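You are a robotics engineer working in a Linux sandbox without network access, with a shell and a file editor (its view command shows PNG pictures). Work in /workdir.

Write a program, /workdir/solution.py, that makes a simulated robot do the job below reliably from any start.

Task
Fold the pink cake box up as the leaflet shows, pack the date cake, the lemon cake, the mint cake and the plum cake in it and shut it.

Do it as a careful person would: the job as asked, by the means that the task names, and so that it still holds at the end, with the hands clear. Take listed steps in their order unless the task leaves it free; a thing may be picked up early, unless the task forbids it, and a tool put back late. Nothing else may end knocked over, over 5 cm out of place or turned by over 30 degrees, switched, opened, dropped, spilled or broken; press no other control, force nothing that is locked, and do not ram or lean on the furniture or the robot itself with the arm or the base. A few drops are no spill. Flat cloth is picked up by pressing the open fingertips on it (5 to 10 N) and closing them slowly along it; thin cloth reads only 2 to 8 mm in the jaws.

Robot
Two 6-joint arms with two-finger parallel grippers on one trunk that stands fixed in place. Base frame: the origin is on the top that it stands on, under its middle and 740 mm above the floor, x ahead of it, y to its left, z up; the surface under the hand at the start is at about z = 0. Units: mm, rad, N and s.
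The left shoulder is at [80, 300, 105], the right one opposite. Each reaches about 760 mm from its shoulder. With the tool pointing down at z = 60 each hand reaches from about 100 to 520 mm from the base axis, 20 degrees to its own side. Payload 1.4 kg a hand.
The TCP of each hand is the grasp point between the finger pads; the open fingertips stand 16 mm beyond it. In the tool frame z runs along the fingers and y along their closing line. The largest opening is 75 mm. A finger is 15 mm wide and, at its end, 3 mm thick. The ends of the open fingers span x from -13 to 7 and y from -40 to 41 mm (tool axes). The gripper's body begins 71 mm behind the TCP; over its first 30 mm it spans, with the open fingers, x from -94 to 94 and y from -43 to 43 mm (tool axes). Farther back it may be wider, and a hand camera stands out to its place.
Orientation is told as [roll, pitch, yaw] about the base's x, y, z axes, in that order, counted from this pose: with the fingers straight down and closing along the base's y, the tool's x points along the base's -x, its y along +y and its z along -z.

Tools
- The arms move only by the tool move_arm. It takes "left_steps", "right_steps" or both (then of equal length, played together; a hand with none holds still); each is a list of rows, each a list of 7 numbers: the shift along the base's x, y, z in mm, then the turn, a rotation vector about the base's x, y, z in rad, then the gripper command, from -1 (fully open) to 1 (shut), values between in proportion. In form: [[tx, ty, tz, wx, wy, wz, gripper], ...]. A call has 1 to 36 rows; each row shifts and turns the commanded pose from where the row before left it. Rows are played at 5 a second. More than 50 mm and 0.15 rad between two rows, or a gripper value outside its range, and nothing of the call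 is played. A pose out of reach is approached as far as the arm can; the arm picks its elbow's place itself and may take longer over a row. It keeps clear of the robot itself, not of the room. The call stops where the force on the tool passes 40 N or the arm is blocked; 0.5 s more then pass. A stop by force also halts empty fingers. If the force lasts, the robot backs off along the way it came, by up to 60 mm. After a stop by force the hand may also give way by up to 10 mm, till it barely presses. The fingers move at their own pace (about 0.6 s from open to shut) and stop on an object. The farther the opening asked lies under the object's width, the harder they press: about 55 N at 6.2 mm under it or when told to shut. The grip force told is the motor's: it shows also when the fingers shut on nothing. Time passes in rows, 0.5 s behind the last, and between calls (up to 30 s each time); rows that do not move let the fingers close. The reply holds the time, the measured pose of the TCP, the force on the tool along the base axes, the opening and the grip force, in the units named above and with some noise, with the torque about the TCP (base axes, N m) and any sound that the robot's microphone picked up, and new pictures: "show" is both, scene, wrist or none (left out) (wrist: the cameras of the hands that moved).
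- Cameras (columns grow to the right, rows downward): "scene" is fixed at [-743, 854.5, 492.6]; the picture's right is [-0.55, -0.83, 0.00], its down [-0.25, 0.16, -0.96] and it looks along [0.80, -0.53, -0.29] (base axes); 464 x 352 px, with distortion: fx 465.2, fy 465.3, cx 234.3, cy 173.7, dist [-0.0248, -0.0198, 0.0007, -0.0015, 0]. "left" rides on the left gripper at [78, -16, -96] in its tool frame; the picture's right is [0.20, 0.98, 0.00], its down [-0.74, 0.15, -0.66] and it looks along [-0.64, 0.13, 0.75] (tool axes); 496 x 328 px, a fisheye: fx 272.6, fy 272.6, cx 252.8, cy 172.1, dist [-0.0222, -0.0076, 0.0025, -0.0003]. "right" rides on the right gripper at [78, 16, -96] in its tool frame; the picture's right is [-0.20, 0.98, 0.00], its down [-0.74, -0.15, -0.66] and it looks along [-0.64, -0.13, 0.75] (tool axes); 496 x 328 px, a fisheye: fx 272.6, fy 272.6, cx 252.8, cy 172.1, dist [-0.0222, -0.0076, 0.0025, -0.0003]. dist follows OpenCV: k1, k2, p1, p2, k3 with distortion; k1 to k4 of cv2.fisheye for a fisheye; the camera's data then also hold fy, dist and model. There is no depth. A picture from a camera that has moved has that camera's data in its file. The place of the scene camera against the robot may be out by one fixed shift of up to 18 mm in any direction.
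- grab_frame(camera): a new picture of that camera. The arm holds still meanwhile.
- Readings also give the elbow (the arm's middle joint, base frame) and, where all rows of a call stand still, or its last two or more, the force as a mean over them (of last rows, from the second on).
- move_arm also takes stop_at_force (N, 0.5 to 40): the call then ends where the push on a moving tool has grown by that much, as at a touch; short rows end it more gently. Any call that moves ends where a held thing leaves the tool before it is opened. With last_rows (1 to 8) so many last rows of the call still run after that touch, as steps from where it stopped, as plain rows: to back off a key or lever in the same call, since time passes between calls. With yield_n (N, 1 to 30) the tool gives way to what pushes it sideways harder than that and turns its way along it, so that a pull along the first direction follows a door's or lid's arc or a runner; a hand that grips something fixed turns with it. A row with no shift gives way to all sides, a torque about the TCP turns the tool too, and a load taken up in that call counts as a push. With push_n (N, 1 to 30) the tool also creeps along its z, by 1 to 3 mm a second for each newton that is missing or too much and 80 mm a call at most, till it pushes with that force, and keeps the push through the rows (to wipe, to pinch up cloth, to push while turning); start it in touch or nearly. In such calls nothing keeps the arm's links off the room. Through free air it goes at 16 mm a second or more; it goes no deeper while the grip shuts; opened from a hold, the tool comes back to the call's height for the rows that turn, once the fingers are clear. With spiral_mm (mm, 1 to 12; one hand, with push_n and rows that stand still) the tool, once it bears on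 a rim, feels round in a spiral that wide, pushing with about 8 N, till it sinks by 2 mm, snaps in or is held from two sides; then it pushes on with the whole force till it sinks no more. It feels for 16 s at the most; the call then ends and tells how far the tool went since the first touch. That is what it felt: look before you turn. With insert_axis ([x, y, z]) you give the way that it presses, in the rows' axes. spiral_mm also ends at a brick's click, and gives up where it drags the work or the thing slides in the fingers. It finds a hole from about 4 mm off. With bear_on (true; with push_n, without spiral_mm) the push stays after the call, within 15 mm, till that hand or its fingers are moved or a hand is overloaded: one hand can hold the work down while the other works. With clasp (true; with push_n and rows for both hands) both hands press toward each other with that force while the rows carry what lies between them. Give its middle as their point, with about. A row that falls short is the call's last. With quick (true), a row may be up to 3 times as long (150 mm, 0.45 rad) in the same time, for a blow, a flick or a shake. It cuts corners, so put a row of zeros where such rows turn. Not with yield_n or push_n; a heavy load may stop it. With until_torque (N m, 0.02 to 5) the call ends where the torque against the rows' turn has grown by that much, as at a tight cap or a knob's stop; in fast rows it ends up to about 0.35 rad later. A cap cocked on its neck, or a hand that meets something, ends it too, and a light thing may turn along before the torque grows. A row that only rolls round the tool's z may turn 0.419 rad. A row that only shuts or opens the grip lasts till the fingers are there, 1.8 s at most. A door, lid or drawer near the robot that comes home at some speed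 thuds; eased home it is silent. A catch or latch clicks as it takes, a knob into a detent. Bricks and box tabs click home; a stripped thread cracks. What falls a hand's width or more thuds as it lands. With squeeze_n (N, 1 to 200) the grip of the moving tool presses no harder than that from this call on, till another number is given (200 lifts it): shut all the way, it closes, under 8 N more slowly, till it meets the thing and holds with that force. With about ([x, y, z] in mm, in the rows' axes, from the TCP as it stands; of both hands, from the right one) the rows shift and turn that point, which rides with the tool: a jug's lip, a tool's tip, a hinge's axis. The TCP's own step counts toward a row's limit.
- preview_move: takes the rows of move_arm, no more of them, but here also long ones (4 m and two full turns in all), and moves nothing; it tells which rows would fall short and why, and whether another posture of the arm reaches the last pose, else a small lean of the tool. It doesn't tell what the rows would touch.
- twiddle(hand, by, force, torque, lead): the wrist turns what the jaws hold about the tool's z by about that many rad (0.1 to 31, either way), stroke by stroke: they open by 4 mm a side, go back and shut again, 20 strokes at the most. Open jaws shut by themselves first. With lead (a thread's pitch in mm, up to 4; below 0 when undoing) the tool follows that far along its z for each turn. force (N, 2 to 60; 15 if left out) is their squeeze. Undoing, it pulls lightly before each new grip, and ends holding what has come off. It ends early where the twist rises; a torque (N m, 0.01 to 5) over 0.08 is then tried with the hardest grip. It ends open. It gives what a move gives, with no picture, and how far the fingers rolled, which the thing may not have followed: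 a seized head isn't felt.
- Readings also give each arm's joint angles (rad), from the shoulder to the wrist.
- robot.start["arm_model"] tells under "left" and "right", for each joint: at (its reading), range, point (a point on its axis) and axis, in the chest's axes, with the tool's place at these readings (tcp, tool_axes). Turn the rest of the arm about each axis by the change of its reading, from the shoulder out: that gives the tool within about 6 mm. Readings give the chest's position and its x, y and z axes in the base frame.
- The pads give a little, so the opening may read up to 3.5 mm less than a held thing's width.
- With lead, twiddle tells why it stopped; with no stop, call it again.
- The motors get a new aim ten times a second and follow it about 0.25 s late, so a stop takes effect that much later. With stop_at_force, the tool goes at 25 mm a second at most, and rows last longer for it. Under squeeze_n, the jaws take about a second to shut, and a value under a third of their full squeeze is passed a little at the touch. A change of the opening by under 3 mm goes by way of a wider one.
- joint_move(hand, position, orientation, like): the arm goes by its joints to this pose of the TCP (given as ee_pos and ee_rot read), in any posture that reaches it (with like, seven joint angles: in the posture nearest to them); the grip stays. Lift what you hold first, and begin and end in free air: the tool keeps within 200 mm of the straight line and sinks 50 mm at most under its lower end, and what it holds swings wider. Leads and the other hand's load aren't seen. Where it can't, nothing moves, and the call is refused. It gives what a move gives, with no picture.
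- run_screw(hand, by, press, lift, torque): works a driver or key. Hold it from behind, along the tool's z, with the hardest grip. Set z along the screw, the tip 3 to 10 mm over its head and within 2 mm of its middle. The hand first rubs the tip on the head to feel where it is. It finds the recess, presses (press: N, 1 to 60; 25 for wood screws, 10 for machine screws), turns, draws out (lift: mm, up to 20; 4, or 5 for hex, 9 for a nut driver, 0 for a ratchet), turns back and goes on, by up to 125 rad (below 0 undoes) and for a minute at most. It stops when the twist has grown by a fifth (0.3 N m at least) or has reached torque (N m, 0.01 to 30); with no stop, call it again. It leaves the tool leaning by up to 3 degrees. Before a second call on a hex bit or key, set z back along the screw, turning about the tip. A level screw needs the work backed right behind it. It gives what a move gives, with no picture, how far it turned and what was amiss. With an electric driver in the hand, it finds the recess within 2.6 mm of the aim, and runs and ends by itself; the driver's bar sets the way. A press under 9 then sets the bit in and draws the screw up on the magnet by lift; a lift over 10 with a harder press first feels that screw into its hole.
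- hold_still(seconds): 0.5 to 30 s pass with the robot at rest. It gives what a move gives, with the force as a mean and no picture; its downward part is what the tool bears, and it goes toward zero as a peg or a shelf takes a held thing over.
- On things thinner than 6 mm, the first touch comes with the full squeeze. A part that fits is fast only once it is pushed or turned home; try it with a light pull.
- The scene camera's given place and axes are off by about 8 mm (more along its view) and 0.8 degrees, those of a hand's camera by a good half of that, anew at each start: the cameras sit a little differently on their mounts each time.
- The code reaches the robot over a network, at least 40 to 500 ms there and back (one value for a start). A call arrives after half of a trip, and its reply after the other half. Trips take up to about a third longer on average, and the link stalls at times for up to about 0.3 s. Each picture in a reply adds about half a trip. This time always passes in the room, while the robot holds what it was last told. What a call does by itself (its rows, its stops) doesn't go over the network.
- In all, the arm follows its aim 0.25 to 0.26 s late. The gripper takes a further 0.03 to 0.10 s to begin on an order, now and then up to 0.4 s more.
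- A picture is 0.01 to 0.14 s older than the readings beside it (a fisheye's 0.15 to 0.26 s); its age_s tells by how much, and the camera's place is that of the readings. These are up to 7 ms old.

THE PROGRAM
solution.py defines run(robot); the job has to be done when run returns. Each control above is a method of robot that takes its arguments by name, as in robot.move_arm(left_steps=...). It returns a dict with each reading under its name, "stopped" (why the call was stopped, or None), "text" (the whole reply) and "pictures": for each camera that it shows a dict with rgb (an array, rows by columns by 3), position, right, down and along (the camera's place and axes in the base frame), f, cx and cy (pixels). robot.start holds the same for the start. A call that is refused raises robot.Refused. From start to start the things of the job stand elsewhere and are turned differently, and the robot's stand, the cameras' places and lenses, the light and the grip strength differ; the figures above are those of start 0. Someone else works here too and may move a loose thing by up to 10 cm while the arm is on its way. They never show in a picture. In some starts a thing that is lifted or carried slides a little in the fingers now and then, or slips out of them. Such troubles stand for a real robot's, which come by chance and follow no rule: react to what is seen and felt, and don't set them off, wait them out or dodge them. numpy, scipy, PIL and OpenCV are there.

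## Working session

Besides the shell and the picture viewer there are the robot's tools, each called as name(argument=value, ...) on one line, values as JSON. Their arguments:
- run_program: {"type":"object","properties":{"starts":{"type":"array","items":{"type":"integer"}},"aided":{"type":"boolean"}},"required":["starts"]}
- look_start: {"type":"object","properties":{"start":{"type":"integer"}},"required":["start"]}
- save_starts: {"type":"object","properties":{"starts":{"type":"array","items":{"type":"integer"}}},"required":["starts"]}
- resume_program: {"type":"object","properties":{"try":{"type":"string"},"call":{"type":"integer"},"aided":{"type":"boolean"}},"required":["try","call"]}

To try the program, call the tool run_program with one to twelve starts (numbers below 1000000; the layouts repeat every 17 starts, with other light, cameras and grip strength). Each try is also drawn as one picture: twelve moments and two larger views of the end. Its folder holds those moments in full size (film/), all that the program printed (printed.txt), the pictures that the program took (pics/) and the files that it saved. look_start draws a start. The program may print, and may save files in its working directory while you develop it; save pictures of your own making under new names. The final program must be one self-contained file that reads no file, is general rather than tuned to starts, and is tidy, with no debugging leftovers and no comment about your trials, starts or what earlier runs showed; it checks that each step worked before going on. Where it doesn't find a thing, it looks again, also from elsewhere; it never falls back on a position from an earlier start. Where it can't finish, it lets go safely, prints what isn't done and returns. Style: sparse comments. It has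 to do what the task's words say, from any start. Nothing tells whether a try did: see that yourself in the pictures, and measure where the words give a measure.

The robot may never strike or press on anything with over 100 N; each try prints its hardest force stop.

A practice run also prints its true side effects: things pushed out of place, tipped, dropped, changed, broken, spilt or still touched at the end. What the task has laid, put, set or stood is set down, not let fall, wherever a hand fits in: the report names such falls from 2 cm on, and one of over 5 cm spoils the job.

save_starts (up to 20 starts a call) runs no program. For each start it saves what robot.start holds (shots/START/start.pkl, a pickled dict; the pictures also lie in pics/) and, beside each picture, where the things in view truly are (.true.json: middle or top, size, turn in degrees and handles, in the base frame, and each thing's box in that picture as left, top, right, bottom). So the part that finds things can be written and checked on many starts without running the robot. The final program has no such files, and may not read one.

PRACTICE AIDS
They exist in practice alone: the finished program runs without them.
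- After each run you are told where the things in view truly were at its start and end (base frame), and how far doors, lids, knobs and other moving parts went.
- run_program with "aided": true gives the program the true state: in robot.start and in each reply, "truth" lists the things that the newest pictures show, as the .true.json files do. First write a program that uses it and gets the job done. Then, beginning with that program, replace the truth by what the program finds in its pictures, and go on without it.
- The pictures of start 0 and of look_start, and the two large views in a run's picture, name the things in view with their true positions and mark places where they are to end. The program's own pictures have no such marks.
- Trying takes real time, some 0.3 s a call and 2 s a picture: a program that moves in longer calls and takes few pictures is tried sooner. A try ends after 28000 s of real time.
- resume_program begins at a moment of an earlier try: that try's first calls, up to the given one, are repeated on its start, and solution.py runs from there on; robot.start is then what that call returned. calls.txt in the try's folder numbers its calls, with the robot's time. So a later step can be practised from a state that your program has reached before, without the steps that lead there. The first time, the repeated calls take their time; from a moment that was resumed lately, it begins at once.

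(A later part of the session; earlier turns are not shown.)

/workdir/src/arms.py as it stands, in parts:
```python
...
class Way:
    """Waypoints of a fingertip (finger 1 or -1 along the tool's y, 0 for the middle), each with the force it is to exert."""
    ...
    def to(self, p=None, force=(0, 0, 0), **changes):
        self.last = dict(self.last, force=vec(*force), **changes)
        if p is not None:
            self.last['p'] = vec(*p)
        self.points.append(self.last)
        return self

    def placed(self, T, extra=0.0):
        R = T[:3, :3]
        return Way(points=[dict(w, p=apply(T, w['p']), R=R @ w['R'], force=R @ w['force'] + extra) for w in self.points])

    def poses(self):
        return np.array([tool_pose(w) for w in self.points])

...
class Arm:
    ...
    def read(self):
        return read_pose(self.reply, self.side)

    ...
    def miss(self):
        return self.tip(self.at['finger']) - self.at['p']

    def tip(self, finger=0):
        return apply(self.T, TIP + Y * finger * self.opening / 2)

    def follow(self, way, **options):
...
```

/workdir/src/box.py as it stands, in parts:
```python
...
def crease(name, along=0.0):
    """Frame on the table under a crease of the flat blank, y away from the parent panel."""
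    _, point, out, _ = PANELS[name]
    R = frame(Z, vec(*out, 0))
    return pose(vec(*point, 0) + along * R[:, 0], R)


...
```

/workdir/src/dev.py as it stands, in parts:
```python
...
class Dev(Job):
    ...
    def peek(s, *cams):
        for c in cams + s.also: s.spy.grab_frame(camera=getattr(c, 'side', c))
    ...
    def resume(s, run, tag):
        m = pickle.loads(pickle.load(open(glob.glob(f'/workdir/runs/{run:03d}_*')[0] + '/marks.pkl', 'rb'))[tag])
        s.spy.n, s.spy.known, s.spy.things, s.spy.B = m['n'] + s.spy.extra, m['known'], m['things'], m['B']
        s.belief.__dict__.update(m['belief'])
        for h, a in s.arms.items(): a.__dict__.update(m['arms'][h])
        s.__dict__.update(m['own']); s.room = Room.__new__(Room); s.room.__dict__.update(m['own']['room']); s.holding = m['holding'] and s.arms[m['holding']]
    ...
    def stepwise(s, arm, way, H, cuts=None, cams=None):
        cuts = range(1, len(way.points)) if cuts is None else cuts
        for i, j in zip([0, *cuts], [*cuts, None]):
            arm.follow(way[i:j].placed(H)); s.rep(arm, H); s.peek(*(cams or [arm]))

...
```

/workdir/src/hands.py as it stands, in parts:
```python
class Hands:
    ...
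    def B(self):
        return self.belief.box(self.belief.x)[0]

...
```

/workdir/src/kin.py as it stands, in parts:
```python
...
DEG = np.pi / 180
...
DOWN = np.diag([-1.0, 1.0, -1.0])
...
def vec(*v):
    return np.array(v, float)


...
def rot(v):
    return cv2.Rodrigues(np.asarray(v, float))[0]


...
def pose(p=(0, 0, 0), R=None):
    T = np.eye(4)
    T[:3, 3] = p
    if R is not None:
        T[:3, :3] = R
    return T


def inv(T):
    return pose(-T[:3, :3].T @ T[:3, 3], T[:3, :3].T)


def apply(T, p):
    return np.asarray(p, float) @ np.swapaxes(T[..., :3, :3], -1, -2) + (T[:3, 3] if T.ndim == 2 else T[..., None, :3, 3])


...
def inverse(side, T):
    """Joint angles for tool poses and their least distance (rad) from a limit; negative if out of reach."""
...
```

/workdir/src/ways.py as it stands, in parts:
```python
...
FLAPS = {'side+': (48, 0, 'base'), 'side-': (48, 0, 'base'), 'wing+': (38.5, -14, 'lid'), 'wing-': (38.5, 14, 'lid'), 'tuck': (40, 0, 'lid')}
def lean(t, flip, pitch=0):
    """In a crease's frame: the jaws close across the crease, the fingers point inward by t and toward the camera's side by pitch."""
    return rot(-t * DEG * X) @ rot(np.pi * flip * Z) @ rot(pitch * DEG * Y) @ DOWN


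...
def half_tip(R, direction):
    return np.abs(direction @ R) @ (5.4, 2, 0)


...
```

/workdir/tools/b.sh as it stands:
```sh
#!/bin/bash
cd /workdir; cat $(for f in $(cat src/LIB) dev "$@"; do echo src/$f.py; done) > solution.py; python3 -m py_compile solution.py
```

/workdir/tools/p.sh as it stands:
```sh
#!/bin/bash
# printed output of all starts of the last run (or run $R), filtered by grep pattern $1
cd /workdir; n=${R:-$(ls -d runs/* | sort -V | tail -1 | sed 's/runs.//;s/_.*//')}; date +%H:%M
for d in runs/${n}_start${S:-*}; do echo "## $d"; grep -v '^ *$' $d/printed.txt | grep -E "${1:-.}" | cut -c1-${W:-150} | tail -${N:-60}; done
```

resume_program(try="071_start1", call=17, aided=true)

```text
start 1: the program ran to its end; ended at 135 s after 97 calls; force stops 0; side effects: cake box is still touched; picture: runs/072_start1/film.png
truly, at the start (base frame, mm): pink cake box middle [316.0, 192.0, 2.0], turned 103.0 degrees; date cake middle [674.0, 112.0, 20.0], turned 104.0 degrees; pink cake box inside top [314.0, 192.0, 3.0], turned 103.0 degrees; lemon cake middle [659.0, 201.0, 20.0], turned 100.0 degrees; mint cake middle [570.0, 185.0, 20.0], turned 104.0 degrees; plum cake middle [585.0, 97.0, 20.0], turned 92.0 degrees; pink cake box right front ear middle [402.0, 320.0, 2.0], turned to -0.0 degrees (shut 90.0, open 0.0); pink cake box front wall middle [424.0, 217.0, 2.0], turned to -0.0 degrees (shut 90.0, open 0.0); pink cake box wall top middle [451.0, 223.0, 2.0], turned to -0.0 degrees (shut 90.0, open 0.0); pink cake box inner wall middle [477.0, 230.0, 2.0], turned to 0.0 degrees (shut 90.0, open 0.0); pink cake box right side middle [292.0, 295.0, 2.0], turned to 0.0 degrees (shut 90.0, open 0.0); pink cake box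 left front ear middle [449.0, 115.0, 2.0], turned to -0.0 degrees (shut 90.0, open 0.0); pink cake box right back ear middle [185.0, 270.0, 2.0], turned to 0.0 degrees (shut 90.0, open 0.0); pink cake box left side middle [340.0, 89.0, 2.0], turned to 0.0 degrees (shut 90.0, open 0.0); cake box leaflet middle [601.0, -169.0, 133.0], turned 166.0 degrees; pink cake box back wall middle [208.0, 167.0, 2.0], turned to -0.0 degrees (shut 90.0, open 0.0)
truly, at the end (base frame, mm): pink cake box middle [316.0, 196.0, 2.0], turned 103.0 degrees; date cake middle [674.0, 112.0, 20.0], turned 104.0 degrees; pink cake box inside top [314.0, 196.0, 3.0], turned 103.0 degrees; lemon cake middle [659.0, 201.0, 20.0], turned 100.0 degrees; mint cake middle [570.0, 185.0, 20.0], turned 104.0 degrees; plum cake middle [585.0, 97.0, 20.0], turned 92.0 degrees; pink cake box right side middle [292.0, 299.0, 2.0], turned to 0.7 degrees (shut 90.0, open 0.0); pink cake box left side middle [339.0, 93.0, 2.0], turned to 0.1 degrees (shut 90.0, open 0.0); pink cake box back wall middle [208.0, 172.0, 2.0], turned to 0.1 degrees (shut 90.0, open 0.0); pink cake box right back ear middle [185.0, 275.0, 2.0], turned to 0.1 degrees (shut 90.0, open 0.0); pink cake box front wall middle [424.0, 221.0, 2.0], turned to 0.0 degrees (shut 90.0, open 0.0); pink cake box right front ear middle [402.0, 324.0, 2.0], turned to -0.0 degrees (shut 90.0, open 0.0); pink cake box left back ear middle [231.0, 69.0, 2.0], turned to 0.1 degrees (shut 90.0, open 0.0); pink cake box left front ear middle [449.0, 118.0, 2.0], turned to -0.0 degrees (shut 90.0, open 0.0); pink cake box wall top middle [450.0, 227.0, 2.0], turned to -0.0 degrees (shut 90.0, open 0.0); pink cake box inner wall middle [477.0,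 233.0, 2.0], turned to -0.0 degrees (shut 90.0, open 0.0)
truly, parts that move: pink cake box right front ear turns from 90 (shut) to 0 (open) degrees: -0 at the start, -0 to -0 on the way, -0 at the end; pink cake box front wall turns from 90 (shut) to 0 (open) degrees: -0 at the start, -0 to -0 on the way, 0 at the end; pink cake box wall top turns from 90 (shut) to 0 (open) degrees: -0 at the start, -0 to -0 on the way, -0 at the end; pink cake box inner wall turns from 90 (shut) to 0 (open) degrees: 0 at the start, 0 to 0 on the way, -0 at the end; pink cake box right side turns from 90 (shut) to 0 (open) degrees: 0 at the start, 0 to 12.8 on the way, 0.7 at the end; pink cake box left front ear turns from 90 (shut) to 0 (open) degrees: -0 at the start, -0 to -0 on the way, -0 at the end; pink cake box right back ear turns from 90 (shut) to 0 (open) degrees: 0 at the start, 0 to 0.1 on the way, 0.1 at the end; pink cake box left side turns from 90 (shut) to 0 (open) degrees: 0 at the start, 0 to 0.1 on the way, 0.1 at the end
```

```bash
cd /workdir && W=260 tools/p.sh
```

```text
02:20
## runs/072_start1
(7, 15, 5) 0.2/0.3 N5.2 z+1 | 2.6/2.9 N3.8 z+2 | 3.4/3.8 N4.6 z+2 | 3.8/4.4 N5.8 z+2 | 4.4/4.9 N4.6 z+2 | 5.6/6.3 N6.8 z+3 | 7.7/0.2 N0.2 z+2 | 14.5/0.2 N0.2 z+0
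(7, 0, 5) 1.4/1.7 N5.0 z-0 | 3.8/3.7 N4.8 z+1 | 4.0/4.6 N4.4 z+2 | 5.1/5.4 N5.8 z+4 | 7.7/0.3 N0.0 z+1
(-8, 0, 5) -2.0/0.3 N0.2 z+0
(20, 0, 5) -0.4/0.3 N4.6 z+2 | 5.4/0.7 N0.0 z+1
(7, 30, 5) -0.5/1.1 N4.8 z+2 | 0.2/1.9 N5.6 z+2 | 1.1/2.7 N4.6 z+1 | 2.4/3.9 N4.8 z+2 | 3.5/5.3 N5.4 z+3 | 5.8/7.6 N7.2 z+3 | 5.8/7.7 N7.4 z+3 | 6.6/8.6 N5.4 z+3 | 7.7/9.7 N7.6 z+3 | 8.7/10.6 N6.8 z+4
(7, 15, 8) -0.0/0.3 N7.0 z+1 | 2.3/2.7 N7.2 z+1 | 3.5/3.8 N7.0 z+2 | 3.8/4.4 N8.0 z+2 | 5.4/5.8 N5.8 z+4 | 6.9/7.5 N8.8 z+3 | 7.8/8.4 N9.6 z+3 | 10.5/0.0 N0.2 z+1
(7, 0, 8) 1.5/1.5 N7.4 z+1 | 2.7/3.2 N7.6 z+1 | 3.9/4.3 N5.8 z+2 | 9.5/0.6 N0.6 z+2
```

```bash
cd /workdir && cat > src/t2.py <<'EOF'

def trial(d, arm, name, t, pitch, roll, finger=1, opening=60):
    w, middle, _ = FLAPS[name]
    H = d.B @ crease(name, middle)
    R = rot(-t * DEG * X) @ rot(roll * DEG * Z) @ rot(pitch * DEG * Y) @ DOWN; low = half_tip(R, Z) * Z
    down = Way(R, opening, finger).to((0, w + 16, 25)).to((w + 15) * Y + low, -2 * Z, speed=6)
    if inverse(arm.side, down.placed(H).poses())[1].min() < 0.03: return print((t, pitch, roll), 'out of reach')
    arm.follow(down.placed(H)); z0 = arm.miss[2]; H = pose(z0 * Z) @ H
    arm.follow(down[-1:].to((w - 2) * Y + low, (0, -3, -2), speed=8).to(w * Y + low, (0, -9, -2))[1:].placed(H)); H = pose(arm.miss) @ H
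    def state():
        p = apply(inv(H), arm.tip(finger)) - low
        return p, 2 * arm.reply['left_grip_force'] if opening > 5 else -(H[:3, :3].T @ arm.force)[1]
    d.peek(arm); o = ['z0 %.1f h0 %.1f' % (z0, 48 * np.sin(d.known[name] * DEG))]
    for z in range(6, 24, 2):
        arm.follow(down[-1:].to(w * Y + z * Z + low, -9 * Y)[1:].placed(H)); p, N = state()
        if p[1] < w - 6 or p[2] > 6.5: break
    d.peek(arm); o.append('%.1f/%.1f N%.1f:' % (p[2], 48 * np.sin(d.known[name] * DEG), N))
    for push in 7, 5.5, 4, 3, 2, 1, 0:
        if d.known[name] < 3: break
        arm.follow(down[-1:].to(w * Y + z * Z + low, -push * Y)[1:].placed(H)); p, N = state(); d.peek(arm)
        o.append('%.1f/%.1f N%.1f |' % (p[2], 48 * np.sin(d.known[name] * DEG), N))
    print((t, pitch, roll), *o)
    arm.follow(down[-1:].to((0, w + 16, 25))[1:].placed(H))

def main(d):
    d.resume(71, 'begun'); arm = d.L; d.spy.quiet = True
    d.R.follow(Way(points=[d.R.at]).to(force=d.B[:3, :3] @ vec(0, 3.5, -19)))
    for v in (7, 30, 0), (0, 30, 0), (15, 30, 0), (7, 40, 0), (25, 40, 0), (7, 22, 0), (7, -20, 0), (7, -35, 0), (7, 30, 25), (7, 30, -25), (0, 15, 0), (0, 0, 0), (-8, 0, 0), (-8, 30, 0):
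        try: trial(d, arm, 'side+', *v)
        except Trouble as e: print(v, e)
EOF
tools/b.sh t2
```

```text
(no output)
```

resume_program(try="071_start1", call=17, aided=true)

```text
start 1: the program ran to its end; ended at 171 s after 109 calls; force stops 0; side effects: cake box is still touched; picture: runs/073_start1/film.png
truly, at the start (base frame, mm): pink cake box middle [316.0, 192.0, 2.0], turned 103.0 degrees; date cake middle [674.0, 112.0, 20.0], turned 104.0 degrees; pink cake box inside top [314.0, 192.0, 3.0], turned 103.0 degrees; lemon cake middle [659.0, 201.0, 20.0], turned 100.0 degrees; mint cake middle [570.0, 185.0, 20.0], turned 104.0 degrees; plum cake middle [585.0, 97.0, 20.0], turned 92.0 degrees; pink cake box right front ear middle [402.0, 320.0, 2.0], turned to -0.0 degrees (shut 90.0, open 0.0); pink cake box front wall middle [424.0, 217.0, 2.0], turned to -0.0 degrees (shut 90.0, open 0.0); pink cake box wall top middle [451.0, 223.0, 2.0], turned to -0.0 degrees (shut 90.0, open 0.0); pink cake box inner wall middle [477.0, 230.0, 2.0], turned to 0.0 degrees (shut 90.0, open 0.0); pink cake box right side middle [292.0, 295.0, 2.0], turned to 0.0 degrees (shut 90.0, open 0.0); pink cake box left front ear middle [449.0, 115.0, 2.0], turned to -0.0 degrees (shut 90.0, open 0.0); pink cake box right back ear middle [185.0, 270.0, 2.0], turned to 0.0 degrees (shut 90.0, open 0.0); pink cake box left side middle [340.0, 89.0, 2.0], turned to 0.0 degrees (shut 90.0, open 0.0); cake box leaflet middle [601.0, -169.0, 133.0], turned 166.0 degrees; pink cake box back wall middle [208.0, 167.0, 2.0], turned to -0.0 degrees (shut 90.0, open 0.0)
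truly, at the end (base frame, mm): pink cake box middle [316.0, 193.0, 2.0], turned 103.0 degrees; date cake middle [674.0, 112.0, 20.0], turned 104.0 degrees; pink cake box inside top [315.0, 193.0, 3.0], turned 103.0 degrees; lemon cake middle [659.0, 201.0, 20.0], turned 100.0 degrees; mint cake middle [570.0, 185.0, 20.0], turned 104.0 degrees; plum cake middle [585.0, 97.0, 20.0], turned 92.0 degrees; pink cake box right side middle [293.0, 296.0, 2.0], turned to 0.0 degrees (shut 90.0, open 0.0); pink cake box left side middle [340.0, 90.0, 2.0], turned to 0.1 degrees (shut 90.0, open 0.0); pink cake box right front ear middle [402.0, 321.0, 2.0], turned to 0.0 degrees (shut 90.0, open 0.0); pink cake box back wall middle [208.0, 168.0, 2.0], turned to 0.1 degrees (shut 90.0, open 0.0); pink cake box front wall middle [424.0, 218.0, 2.0], turned to 0.0 degrees (shut 90.0, open 0.0); pink cake box left back ear middle [233.0, 66.0, 2.0], turned to 0.1 degrees (shut 90.0, open 0.0); pink cake box right back ear middle [185.0, 271.0, 2.0], turned to 0.1 degrees (shut 90.0, open 0.0); pink cake box left front ear middle [450.0, 116.0, 2.0], turned to -0.0 degrees (shut 90.0, open 0.0); pink cake box wall top middle [451.0, 224.0, 2.0], turned to -0.0 degrees (shut 90.0, open 0.0); pink cake box inner wall middle [477.0, 230.0, 2.0], turned to -0.0 degrees (shut 90.0, open 0.0)
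truly, parts that move: pink cake box right front ear turns from 90 (shut) to 0 (open) degrees: -0 at the start, -0 to -0 on the way, 0 at the end; pink cake box front wall turns from 90 (shut) to 0 (open) degrees: -0 at the start, -0 to -0 on the way, 0 at the end; pink cake box wall top turns from 90 (shut) to 0 (open) degrees: -0 at the start, -0 to -0 on the way, -0 at the end; pink cake box inner wall turns from 90 (shut) to 0 (open) degrees: 0 at the start, 0 to 0 on the way, -0 at the end; pink cake box right side turns from 90 (shut) to 0 (open) degrees: 0 at the start, 0 to 9.9 on the way, 0 at the end; pink cake box left front ear turns from 90 (shut) to 0 (open) degrees: -0 at the start, -0 to -0 on the way, -0 at the end; pink cake box right back ear turns from 90 (shut) to 0 (open) degrees: 0 at the start, 0 to 0.1 on the way, 0.1 at the end; pink cake box left side turns from 90 (shut) to 0 (open) degrees: 0 at the start, 0 to 0.1 on the way, 0.1 at the end
```

```bash
cd /workdir && W=260 tools/p.sh
```

```text
02:24
## runs/073_start1
(7, 30, 0) z0 2.8 h0 0.0 7.1/8.0 N7.2: 10.3/0.0 N0.2 |
(0, 30, 0) z0 5.3 h0 0.0 3.2/0.0 N0.0:
(15, 30, 0) z0 2.8 h0 0.1 13.2/0.0 N0.0:
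(7, 40, 0) out of reach
(25, 40, 0) out of reach
(7, 22, 0) z0 2.5 h0 0.0 6.7/7.7 N8.2: 7.5/8.0 N6.0 | 10.3/0.0 N0.0 |
(7, -20, 0) z0 1.9 h0 0.0 7.0/7.8 N7.8: 7.0/7.2 N5.6 | 6.4/6.3 N4.0 | 7.5/0.3 N0.2 |
(7, -35, 0) z0 1.8 h0 0.3 7.4/8.3 N7.8: 7.0/7.4 N7.0 | 6.8/7.0 N5.0 | 8.9/0.3 N0.2 |
(7, 30, 25) z0 3.0 h0 0.0 15.5/0.0 N0.0:
(7, 30, -25) z0 2.7 h0 0.0 6.7/7.2 N7.0: 7.0/7.8 N6.6 | 7.1/0.1 N0.0 |
(0, 15, 0) z0 4.4 h0 0.2 4.2/0.0 N0.4:
(0, 0, 0) z0 4.1 h0 0.0 4.7/0.0 N0.4:
   #120 left hand out of reach, approached as far as the arm can: row 7 (row 7: the arm would meet the other arm; short by 6.0 mm and 0.0 rad)
(-8, 0, 0) on the left, the arm would meet the other arm
(-8, 30, 0) z0 13.2 h0 0.1 -0.2/0.0 N0.0:
```

```bash
cd /workdir && python3 - <<'EOF'
s=open('src/t2.py').read()
a=s.index('    for v in'); 
s=s[:a]+'''    for v in (3, 0, 90), (-5, 0, 90), (-15, 0, 90), (-3, 20, 90), (-3, 0, 60), (0, 0, 0), (10, 0, 0), (20, 0, 0), (10, 25, 0), (10, -25, 0), (30, -25, 0):
        try: trial(d, arm, 'side+', *v, 0, 0)
        except Trouble as e: print(v, e)
'''
open('src/t2.py','w').write(s)
EOF
tools/b.sh t2
```

```text
(no output)
```

resume_program(try="071_start1", call=17, aided=true)

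```text
start 1: the program ran to its end; ended at 157 s after 93 calls; force stops 0; side effects: cake box is still touched; picture: runs/074_start1/film.png
truly, at the start (base frame, mm): pink cake box middle [316.0, 192.0, 2.0], turned 103.0 degrees; date cake middle [674.0, 112.0, 20.0], turned 104.0 degrees; pink cake box inside top [314.0, 192.0, 3.0], turned 103.0 degrees; lemon cake middle [659.0, 201.0, 20.0], turned 100.0 degrees; mint cake middle [570.0, 185.0, 20.0], turned 104.0 degrees; plum cake middle [585.0, 97.0, 20.0], turned 92.0 degrees; pink cake box right front ear middle [402.0, 320.0, 2.0], turned to -0.0 degrees (shut 90.0, open 0.0); pink cake box front wall middle [424.0, 217.0, 2.0], turned to -0.0 degrees (shut 90.0, open 0.0); pink cake box wall top middle [451.0, 223.0, 2.0], turned to -0.0 degrees (shut 90.0, open 0.0); pink cake box inner wall middle [477.0, 230.0, 2.0], turned to 0.0 degrees (shut 90.0, open 0.0); pink cake box right side middle [292.0, 295.0, 2.0], turned to 0.0 degrees (shut 90.0, open 0.0); pink cake box left front ear middle [449.0, 115.0, 2.0], turned to -0.0 degrees (shut 90.0, open 0.0); pink cake box right back ear middle [185.0, 270.0, 2.0], turned to 0.0 degrees (shut 90.0, open 0.0); pink cake box left side middle [340.0, 89.0, 2.0], turned to 0.0 degrees (shut 90.0, open 0.0); cake box leaflet middle [601.0, -169.0, 133.0], turned 166.0 degrees; pink cake box back wall middle [208.0, 167.0, 2.0], turned to -0.0 degrees (shut 90.0, open 0.0)
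truly, at the end (base frame, mm): pink cake box middle [316.0, 193.0, 2.0], turned 103.0 degrees; date cake middle [674.0, 112.0, 20.0], turned 104.0 degrees; pink cake box inside top [315.0, 193.0, 3.0], turned 103.0 degrees; lemon cake middle [659.0, 201.0, 20.0], turned 100.0 degrees; mint cake middle [570.0, 185.0, 20.0], turned 104.0 degrees; plum cake middle [585.0, 97.0, 20.0], turned 92.0 degrees; pink cake box right side middle [292.0, 296.0, 2.0], turned to 0.1 degrees (shut 90.0, open 0.0); pink cake box left side middle [340.0, 90.0, 2.0], turned to 0.1 degrees (shut 90.0, open 0.0); pink cake box back wall middle [208.0, 168.0, 2.0], turned to 0.1 degrees (shut 90.0, open 0.0); pink cake box right back ear middle [185.0, 271.0, 2.0], turned to 0.2 degrees (shut 90.0, open 0.0); pink cake box front wall middle [424.0, 218.0, 2.0], turned to 0.0 degrees (shut 90.0, open 0.0); pink cake box left back ear middle [233.0, 66.0, 2.0], turned to 0.1 degrees (shut 90.0, open 0.0); pink cake box right front ear middle [402.0, 322.0, 2.0], turned to 0.1 degrees (shut 90.0, open 0.0); pink cake box left front ear middle [450.0, 116.0, 2.0], turned to -0.0 degrees (shut 90.0, open 0.0); pink cake box wall top middle [451.0, 225.0, 2.0], turned to -0.0 degrees (shut 90.0, open 0.0); pink cake box inner wall middle [477.0, 231.0, 2.0], turned to -0.0 degrees (shut 90.0, open 0.0)
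truly, parts that move: pink cake box right front ear turns from 90 (shut) to 0 (open) degrees: -0 at the start, -0 to 0.1 on the way, 0.1 at the end; pink cake box front wall turns from 90 (shut) to 0 (open) degrees: -0 at the start, -0 to -0 on the way, 0 at the end; pink cake box wall top turns from 90 (shut) to 0 (open) degrees: -0 at the start, -0 to -0 on the way, -0 at the end; pink cake box inner wall turns from 90 (shut) to 0 (open) degrees: 0 at the start, 0 to 0 on the way, -0 at the end; pink cake box right side turns from 90 (shut) to 0 (open) degrees: 0 at the start, 0 to 10.6 on the way, 0.1 at the end; pink cake box left front ear turns from 90 (shut) to 0 (open) degrees: -0 at the start, -0 to -0 on the way, -0 at the end; pink cake box right back ear turns from 90 (shut) to 0 (open) degrees: 0 at the start, 0 to 0.2 on the way, 0.2 at the end; pink cake box left side turns from 90 (shut) to 0 (open) degrees: 0 at the start, 0 to 0.1 on the way, 0.1 at the end
```

```bash
cd /workdir && W=260 tools/p.sh
```

```text
02:27
## runs/074_start1
(3, 0, 90) z0 2.0 h0 -0.0 13.1/0.8 N0.8:
(-5, 0, 90) z0 1.9 h0 0.1 7.6/8.1 N7.4: 15.2/0.0 N1.0 |
(-15, 0, 90) z0 2.0 h0 0.0 7.8/8.5 N7.0: 8.3/8.8 N5.8 | 9.4/0.1 N-0.6 |
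(-3, 20, 90) z0 2.4 h0 0.0 19.7/0.0 N0.9:
(-3, 0, 60) z0 1.5 h0 -0.0 12.5/0.5 N-0.1:
(0, 0, 0) z0 1.6 h0 0.4 6.6/7.6 N6.7: 6.9/7.6 N6.1 | 6.5/7.0 N4.0 | 6.4/6.8 N2.3 | 6.4/0.4 N-0.2 |
(10, 0, 0) z0 1.4 h0 -0.0 11.8/0.3 N0.3:
(20, 0, 0) z0 1.3 h0 0.2 16.1/0.8 N-0.3:
(10, 25, 0) z0 2.6 h0 0.8 12.9/0.0 N0.1:
(10, -25, 0) z0 1.7 h0 -0.0 14.6/0.4 N-0.5:
(30, -25, 0) z0 1.3 h0 0.3 17.3/0.1 N-0.9:
```

```bash
cd /workdir && python3 - <<'EOF'
s=open('src/t2.py').read()
a=s.index('    for v in'); 
s=s[:a]+'''    for v in (28, 0, 270), (20, 0, 270), (12, 0, 270), (20, 20, 270), (20, -20, 270), (-10, 0, 0), (-5, 25, 0), (-5, -25, 0), (-18, 0, 0):
        try: trial(d, arm, 'side+', *v, 0, 0)
        except Trouble as e: print(v, e)
'''
open('src/t2.py','w').write(s)
EOF
tools/b.sh t2
```

```text
(no output)
```

resume_program(try="071_start1", call=17, aided=true)

```text
start 1: the program ran to its end; ended at 120 s after 53 calls; force stops 1, the hardest at 40 N; side effects: cake box is still touched; picture: runs/075_start1/film.png
truly, at the start (base frame, mm): pink cake box middle [316.0, 192.0, 2.0], turned 103.0 degrees; date cake middle [674.0, 112.0, 20.0], turned 104.0 degrees; pink cake box inside top [314.0, 192.0, 3.0], turned 103.0 degrees; lemon cake middle [659.0, 201.0, 20.0], turned 100.0 degrees; mint cake middle [570.0, 185.0, 20.0], turned 104.0 degrees; plum cake middle [585.0, 97.0, 20.0], turned 92.0 degrees; pink cake box right front ear middle [402.0, 320.0, 2.0], turned to -0.0 degrees (shut 90.0, open 0.0); pink cake box front wall middle [424.0, 217.0, 2.0], turned to -0.0 degrees (shut 90.0, open 0.0); pink cake box wall top middle [451.0, 223.0, 2.0], turned to -0.0 degrees (shut 90.0, open 0.0); pink cake box inner wall middle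 [477.0, 230.0, 2.0], turned to 0.0 degrees (shut 90.0, open 0.0); pink cake box right side middle [292.0, 295.0, 2.0], turned to 0.0 degrees (shut 90.0, open 0.0); pink cake box left front ear middle [449.0, 115.0, 2.0], turned to -0.0 degrees (shut 90.0, open 0.0); pink cake box right back ear middle [185.0, 270.0, 2.0], turned to 0.0 degrees (shut 90.0, open 0.0); pink cake box left side middle [340.0, 89.0, 2.0], turned to 0.0 degrees (shut 90.0, open 0.0); cake box leaflet middle [601.0, -169.0, 133.0], turned 166.0 degrees; pink cake box back wall middle [208.0, 167.0, 2.0], turned to -0.0 degrees (shut 90.0, open 0.0)
truly, at the end (base frame, mm): pink cake box middle [324.0, 154.0, 2.0], turned 98.0 degrees; date cake middle [674.0, 112.0, 20.0], turned 104.0 degrees; pink cake box inside top [322.0, 153.0, 3.0], turned 98.0 degrees; lemon cake middle [659.0, 201.0, 20.0], turned 100.0 degrees; mint cake middle [570.0, 185.0, 20.0], turned 104.0 degrees; plum cake middle [585.0, 97.0, 20.0], turned 92.0 degrees; pink cake box right side middle [308.0, 258.0, 2.0], turned to 0.2 degrees (shut 90.0, open 0.0); pink cake box back wall middle [214.0, 137.0, 2.0], turned to 0.0 degrees (shut 90.0, open 0.0); pink cake box left side middle [339.0, 49.0, 2.0], turned to 0.1 degrees (shut 90.0, open 0.0); pink cake box front wall middle [433.0, 170.0, 2.0], turned to 0.1 degrees (shut 90.0, open 0.0); pink cake box right back ear middle [199.0, 242.0, 2.0], turned to 0.2 degrees (shut 90.0, open 0.0); pink cake box right front ear middle [419.0, 275.0, 2.0], turned to 0.1 degrees (shut 90.0, open 0.0); pink cake box wall top middle [460.0, 174.0, 2.0], turned to -0.0 degrees (shut 90.0, open 0.0); pink cake box left back ear middle [230.0, 33.0, 2.0], turned to 0.1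 degrees (shut 90.0, open 0.0); pink cake box left front ear middle [450.0, 66.0, 2.0], turned to 0.2 degrees (shut 90.0, open 0.0); pink cake box inner wall middle [487.0, 178.0, 2.0], turned to -0.0 degrees (shut 90.0, open 0.0)
truly, parts that move: pink cake box right front ear turns from 90 (shut) to 0 (open) degrees: -0 at the start, -0 to 0.1 on the way, 0.1 at the end; pink cake box front wall turns from 90 (shut) to 0 (open) degrees: -0 at the start, -0 to 0.2 on the way, 0.1 at the end; pink cake box wall top turns from 90 (shut) to 0 (open) degrees: -0 at the start, -0 to -0 on the way, -0 at the end; pink cake box inner wall turns from 90 (shut) to 0 (open) degrees: 0 at the start, 0 to 0 on the way, -0 at the end; pink cake box right side turns from 90 (shut) to 0 (open) degrees: 0 at the start, 0 to 3.8 on the way, 0.2 at the end; pink cake box left front ear turns from 90 (shut) to 0 (open) degrees: -0 at the start, -0 to 0.2 on the way, 0.2 at the end; pink cake box right back ear turns from 90 (shut) to 0 (open) degrees: 0 at the start, 0 to 0.2 on the way, 0.2 at the end; pink cake box left side turns from 90 (shut) to 0 (open) degrees: 0 at the start, 0 to 0.1 on the way, 0.1 at the end
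```

```bash
cd /workdir && W=260 tools/p.sh
```

```text
02:30
## runs/075_start1
(28, 0, 270) z0 1.8 h0 -0.0 15.3/0.0 N0.5:
(20, 0, 270) z0 2.0 h0 0.0 13.2/0.0 N0.0:
(12, 0, 270) z0 1.7 h0 0.0 10.4/0.0 N-0.2:
(20, 20, 270) z0 1.8 h0 0.0 4.3/1.0 N-0.7:
   #44 stopped in row 4 (left hand): the force on the tool passed its limit at 40 N (the readings are from after the stop); the commanded pose is now the measured one
(20, -20, 270) the left arm was stopped in row 4 (left hand): the force on the tool passed its limit at 40 N (the readings are from after the stop); the commanded pose is now the measured one
(-10, 0, 0) z0 2.0 h0 0.0 3.5/3.0 N4.3: 4.6/1.0 N-0.1 |
(-5, 25, 0) z0 2.5 h0 1.0 6.0/-0.0 N1.1:
(-5, -25, 0) z0 2.3 h0 0.0 13.3/-0.0 N0.2:
(-18, 0, 0) z0 2.1 h0 0.0 2.0/1.3 N2.8:
```

```bash
cd /workdir && python3 - <<'EOF'
s=open('src/t2.py').read()
a=s.index('    for v in'); 
s=s[:a]+'''    for v in (0, 0, 0), (-7, 0, 0), (-14, 0, 0), (-5, 25, 0), (-5, -25, 0), (-22, 0, 90), (-12, 20, 90):
        try: trial(d, arm, 'side+', *v, 0, 0)
        except Trouble as e: print(v, e)
    d.R.follow(Way(points=[d.R.at]).to(force=d.B[:3, :3] @ vec(0, 5.5, -19)))
    w = 48; H = d.B @ crease('side+'); d.spy.quiet = False
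    down = Way(lean(-8, 0), 0, 0).to((0, w + 16, 25)).to((w + 15) * Y, -2 * Z, speed=6)
    arm.follow(down.placed(H)); H = pose(arm.miss[2] * Z) @ H
    arm.follow(down[-1:].to((w - 2) * Y, (0, -3, -2), speed=8).to(w * Y, (0, -12, -2))[1:].placed(H)); H = pose(arm.miss) @ H
    way = down[-1:]
    for z in 12, 18, 22, 26, 30, 34, 38, 42: way.to(w * Y + z * Z, -12 * Y, speed=4)
    d.stepwise(arm, way[1:], H)
'''
open('src/t2.py','w').write(s)
EOF
tools/b.sh t2
```

```text
(no output)
```

resume_program(try="071_start1", call=17, aided=true)

```text
start 1: the program ran to its end; ended at 151 s after 101 calls; force stops 0; side effects: cake box is still touched; picture: runs/076_start1/film.png
truly, at the start (base frame, mm): pink cake box middle [316.0, 192.0, 2.0], turned 103.0 degrees; date cake middle [674.0, 112.0, 20.0], turned 104.0 degrees; pink cake box inside top [314.0, 192.0, 3.0], turned 103.0 degrees; lemon cake middle [659.0, 201.0, 20.0], turned 100.0 degrees; mint cake middle [570.0, 185.0, 20.0], turned 104.0 degrees; plum cake middle [585.0, 97.0, 20.0], turned 92.0 degrees; pink cake box right front ear middle [402.0, 320.0, 2.0], turned to -0.0 degrees (shut 90.0, open 0.0); pink cake box front wall middle [424.0, 217.0, 2.0], turned to -0.0 degrees (shut 90.0, open 0.0); pink cake box wall top middle [451.0, 223.0, 2.0], turned to -0.0 degrees (shut 90.0, open 0.0); pink cake box inner wall middle [477.0, 230.0, 2.0], turned to 0.0 degrees (shut 90.0, open 0.0); pink cake box right side middle [292.0, 295.0, 2.0], turned to 0.0 degrees (shut 90.0, open 0.0); pink cake box left front ear middle [449.0, 115.0, 2.0], turned to -0.0 degrees (shut 90.0, open 0.0); pink cake box right back ear middle [185.0, 270.0, 2.0], turned to 0.0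 degrees (shut 90.0, open 0.0); pink cake box left side middle [340.0, 89.0, 2.0], turned to 0.0 degrees (shut 90.0, open 0.0); cake box leaflet middle [601.0, -169.0, 133.0], turned 166.0 degrees; pink cake box back wall middle [208.0, 167.0, 2.0], turned to -0.0 degrees (shut 90.0, open 0.0)
truly, at the end (base frame, mm): pink cake box middle [316.0, 193.0, 2.0], turned 103.0 degrees; date cake middle [674.0, 112.0, 20.0], turned 104.0 degrees; pink cake box inside top [315.0, 193.0, 3.0], turned 103.0 degrees; lemon cake middle [659.0, 201.0, 20.0], turned 100.0 degrees; mint cake middle [570.0, 185.0, 20.0], turned 104.0 degrees; plum cake middle [585.0, 97.0, 20.0], turned 92.0 degrees; pink cake box right side middle [292.0, 296.0, 3.0], turned to 3.6 degrees (shut 90.0, open 0.0); pink cake box left side middle [340.0, 90.0, 2.0], turned to 0.1 degrees (shut 90.0, open 0.0); pink cake box back wall middle [208.0, 168.0, 2.0], turned to 0.1 degrees (shut 90.0, open 0.0); pink cake box right front ear middle [402.0, 321.0, 3.0], turned to -0.0 degrees (shut 90.0, open 0.0); pink cake box front wall middle [424.0, 218.0, 2.0], turned to 0.0 degrees (shut 90.0, open 0.0); pink cake box left back ear middle [233.0, 66.0, 2.0], turned to 0.1 degrees (shut 90.0, open 0.0); pink cake box right back ear middle [185.0, 271.0, 3.0], turned to 0.1 degrees (shut 90.0, open 0.0); pink cake box left front ear middle [450.0, 116.0, 2.0], turned to -0.0 degrees (shut 90.0, open 0.0); pink cake box wall top middle [451.0, 224.0, 2.0], turned to -0.0 degrees (shut 90.0, open 0.0); pink cake box inner wall middle [477.0, 231.0, 2.0], turned to -0.0 degrees (shut 90.0, open 0.0)
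truly, parts that move: pink cake box right front ear turns from 90 (shut) to 0 (open) degrees: -0 at the start, -0 to -0 on the way, -0 at the end; pink cake box front wall turns from 90 (shut) to 0 (open) degrees: -0 at the start, -0 to -0 on the way, 0 at the end; pink cake box wall top turns from 90 (shut) to 0 (open) degrees: -0 at the start, -0 to -0 on the way, -0 at the end; pink cake box inner wall turns from 90 (shut) to 0 (open) degrees: 0 at the start, 0 to 0 on the way, -0 at the end; pink cake box right side turns from 90 (shut) to 0 (open) degrees: 0 at the start, 0 to 17.3 on the way, 3.6 at the end; pink cake box left front ear turns from 90 (shut) to 0 (open) degrees: -0 at the start, -0 to -0 on the way, -0 at the end; pink cake box right back ear turns from 90 (shut) to 0 (open) degrees: 0 at the start, 0 to 0.1 on the way, 0.1 at the end; pink cake box left side turns from 90 (shut) to 0 (open) degrees: 0 at the start, 0 to 0.1 on the way, 0.1 at the end
```

```bash
cd /workdir && W=260 tools/p.sh
```

```text
02:33
## runs/076_start1
(0, 0, 0) z0 1.7 h0 0.0 6.7/6.8 N7.5: 6.8/7.0 N4.6 | 8.3/0.2 N-0.1 |
(-7, 0, 0) z0 1.6 h0 0.3 7.7/8.6 N8.1: 8.0/8.8 N5.0 | 8.3/8.3 N3.2 | 9.7/0.1 N-0.0 |
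(-14, 0, 0) z0 1.4 h0 0.1 8.2/8.9 N8.5: 8.3/9.0 N5.6 | 10.3/0.0 N0.4 |
(-5, 25, 0) z0 2.7 h0 0.0 6.7/7.5 N7.9: 10.6/0.2 N1.0 |
(-5, -25, 0) z0 1.8 h0 0.1 7.2/7.9 N9.8: 7.6/8.3 N6.0 | 8.7/8.7 N5.8 | 12.3/0.0 N-0.4 |
(-22, 0, 90) z0 1.9 h0 0.0 6.9/7.9 N7.9: 7.6/8.2 N5.1 | 9.4/0.0 N0.6 |
(-12, 20, 90) z0 2.2 h0 0.0 15.9/0.0 N0.6:
   #103  tip [ 0.  46.8  8.5] err [ 0.  -1.2 -3.5] F [ -1. -10.   3.] o 0.0 g 46.0
   #104 truth side+:11
   #105  tip [ 0.3 45.1 13.5] err [ 0.3 -2.9 -4.5] F [ 0. -9.  3.] o 0.0 g 45.7
   #106 truth side+:17
   #107  tip [ 3.2 11.  20.7] err [  3.2 -37.   -1.3] F [-0. -0.  1.] o 0.0 g 45.7
   #108 truth side+:4
   #109  tip [ 8.3 -2.2 26.5] err [  8.3 -50.2   0.5] F [ 0. -1.  1.] o 0.0 g 45.6
   #111  tip [ 8.7 -2.2 29.6] err [  8.7 -50.2  -0.4] F [-0.  0.  1.] o 0.0 g 45.9
   #113  tip [ 8.2 -1.7 34.2] err [  8.2 -49.7   0.2] F [-0. -0. -0.] o 0.0 g 46.4
   #115  tip [ 7.8 -2.2 38.2] err [  7.8 -50.2   0.2] F [0. 0. 1.] o 0.0 g 46.7
   #117  tip [ 8.4 -2.3 41.6] err [  8.4 -50.3  -0.4] F [1. 0. 1.] o 0.0 g 46.1
```

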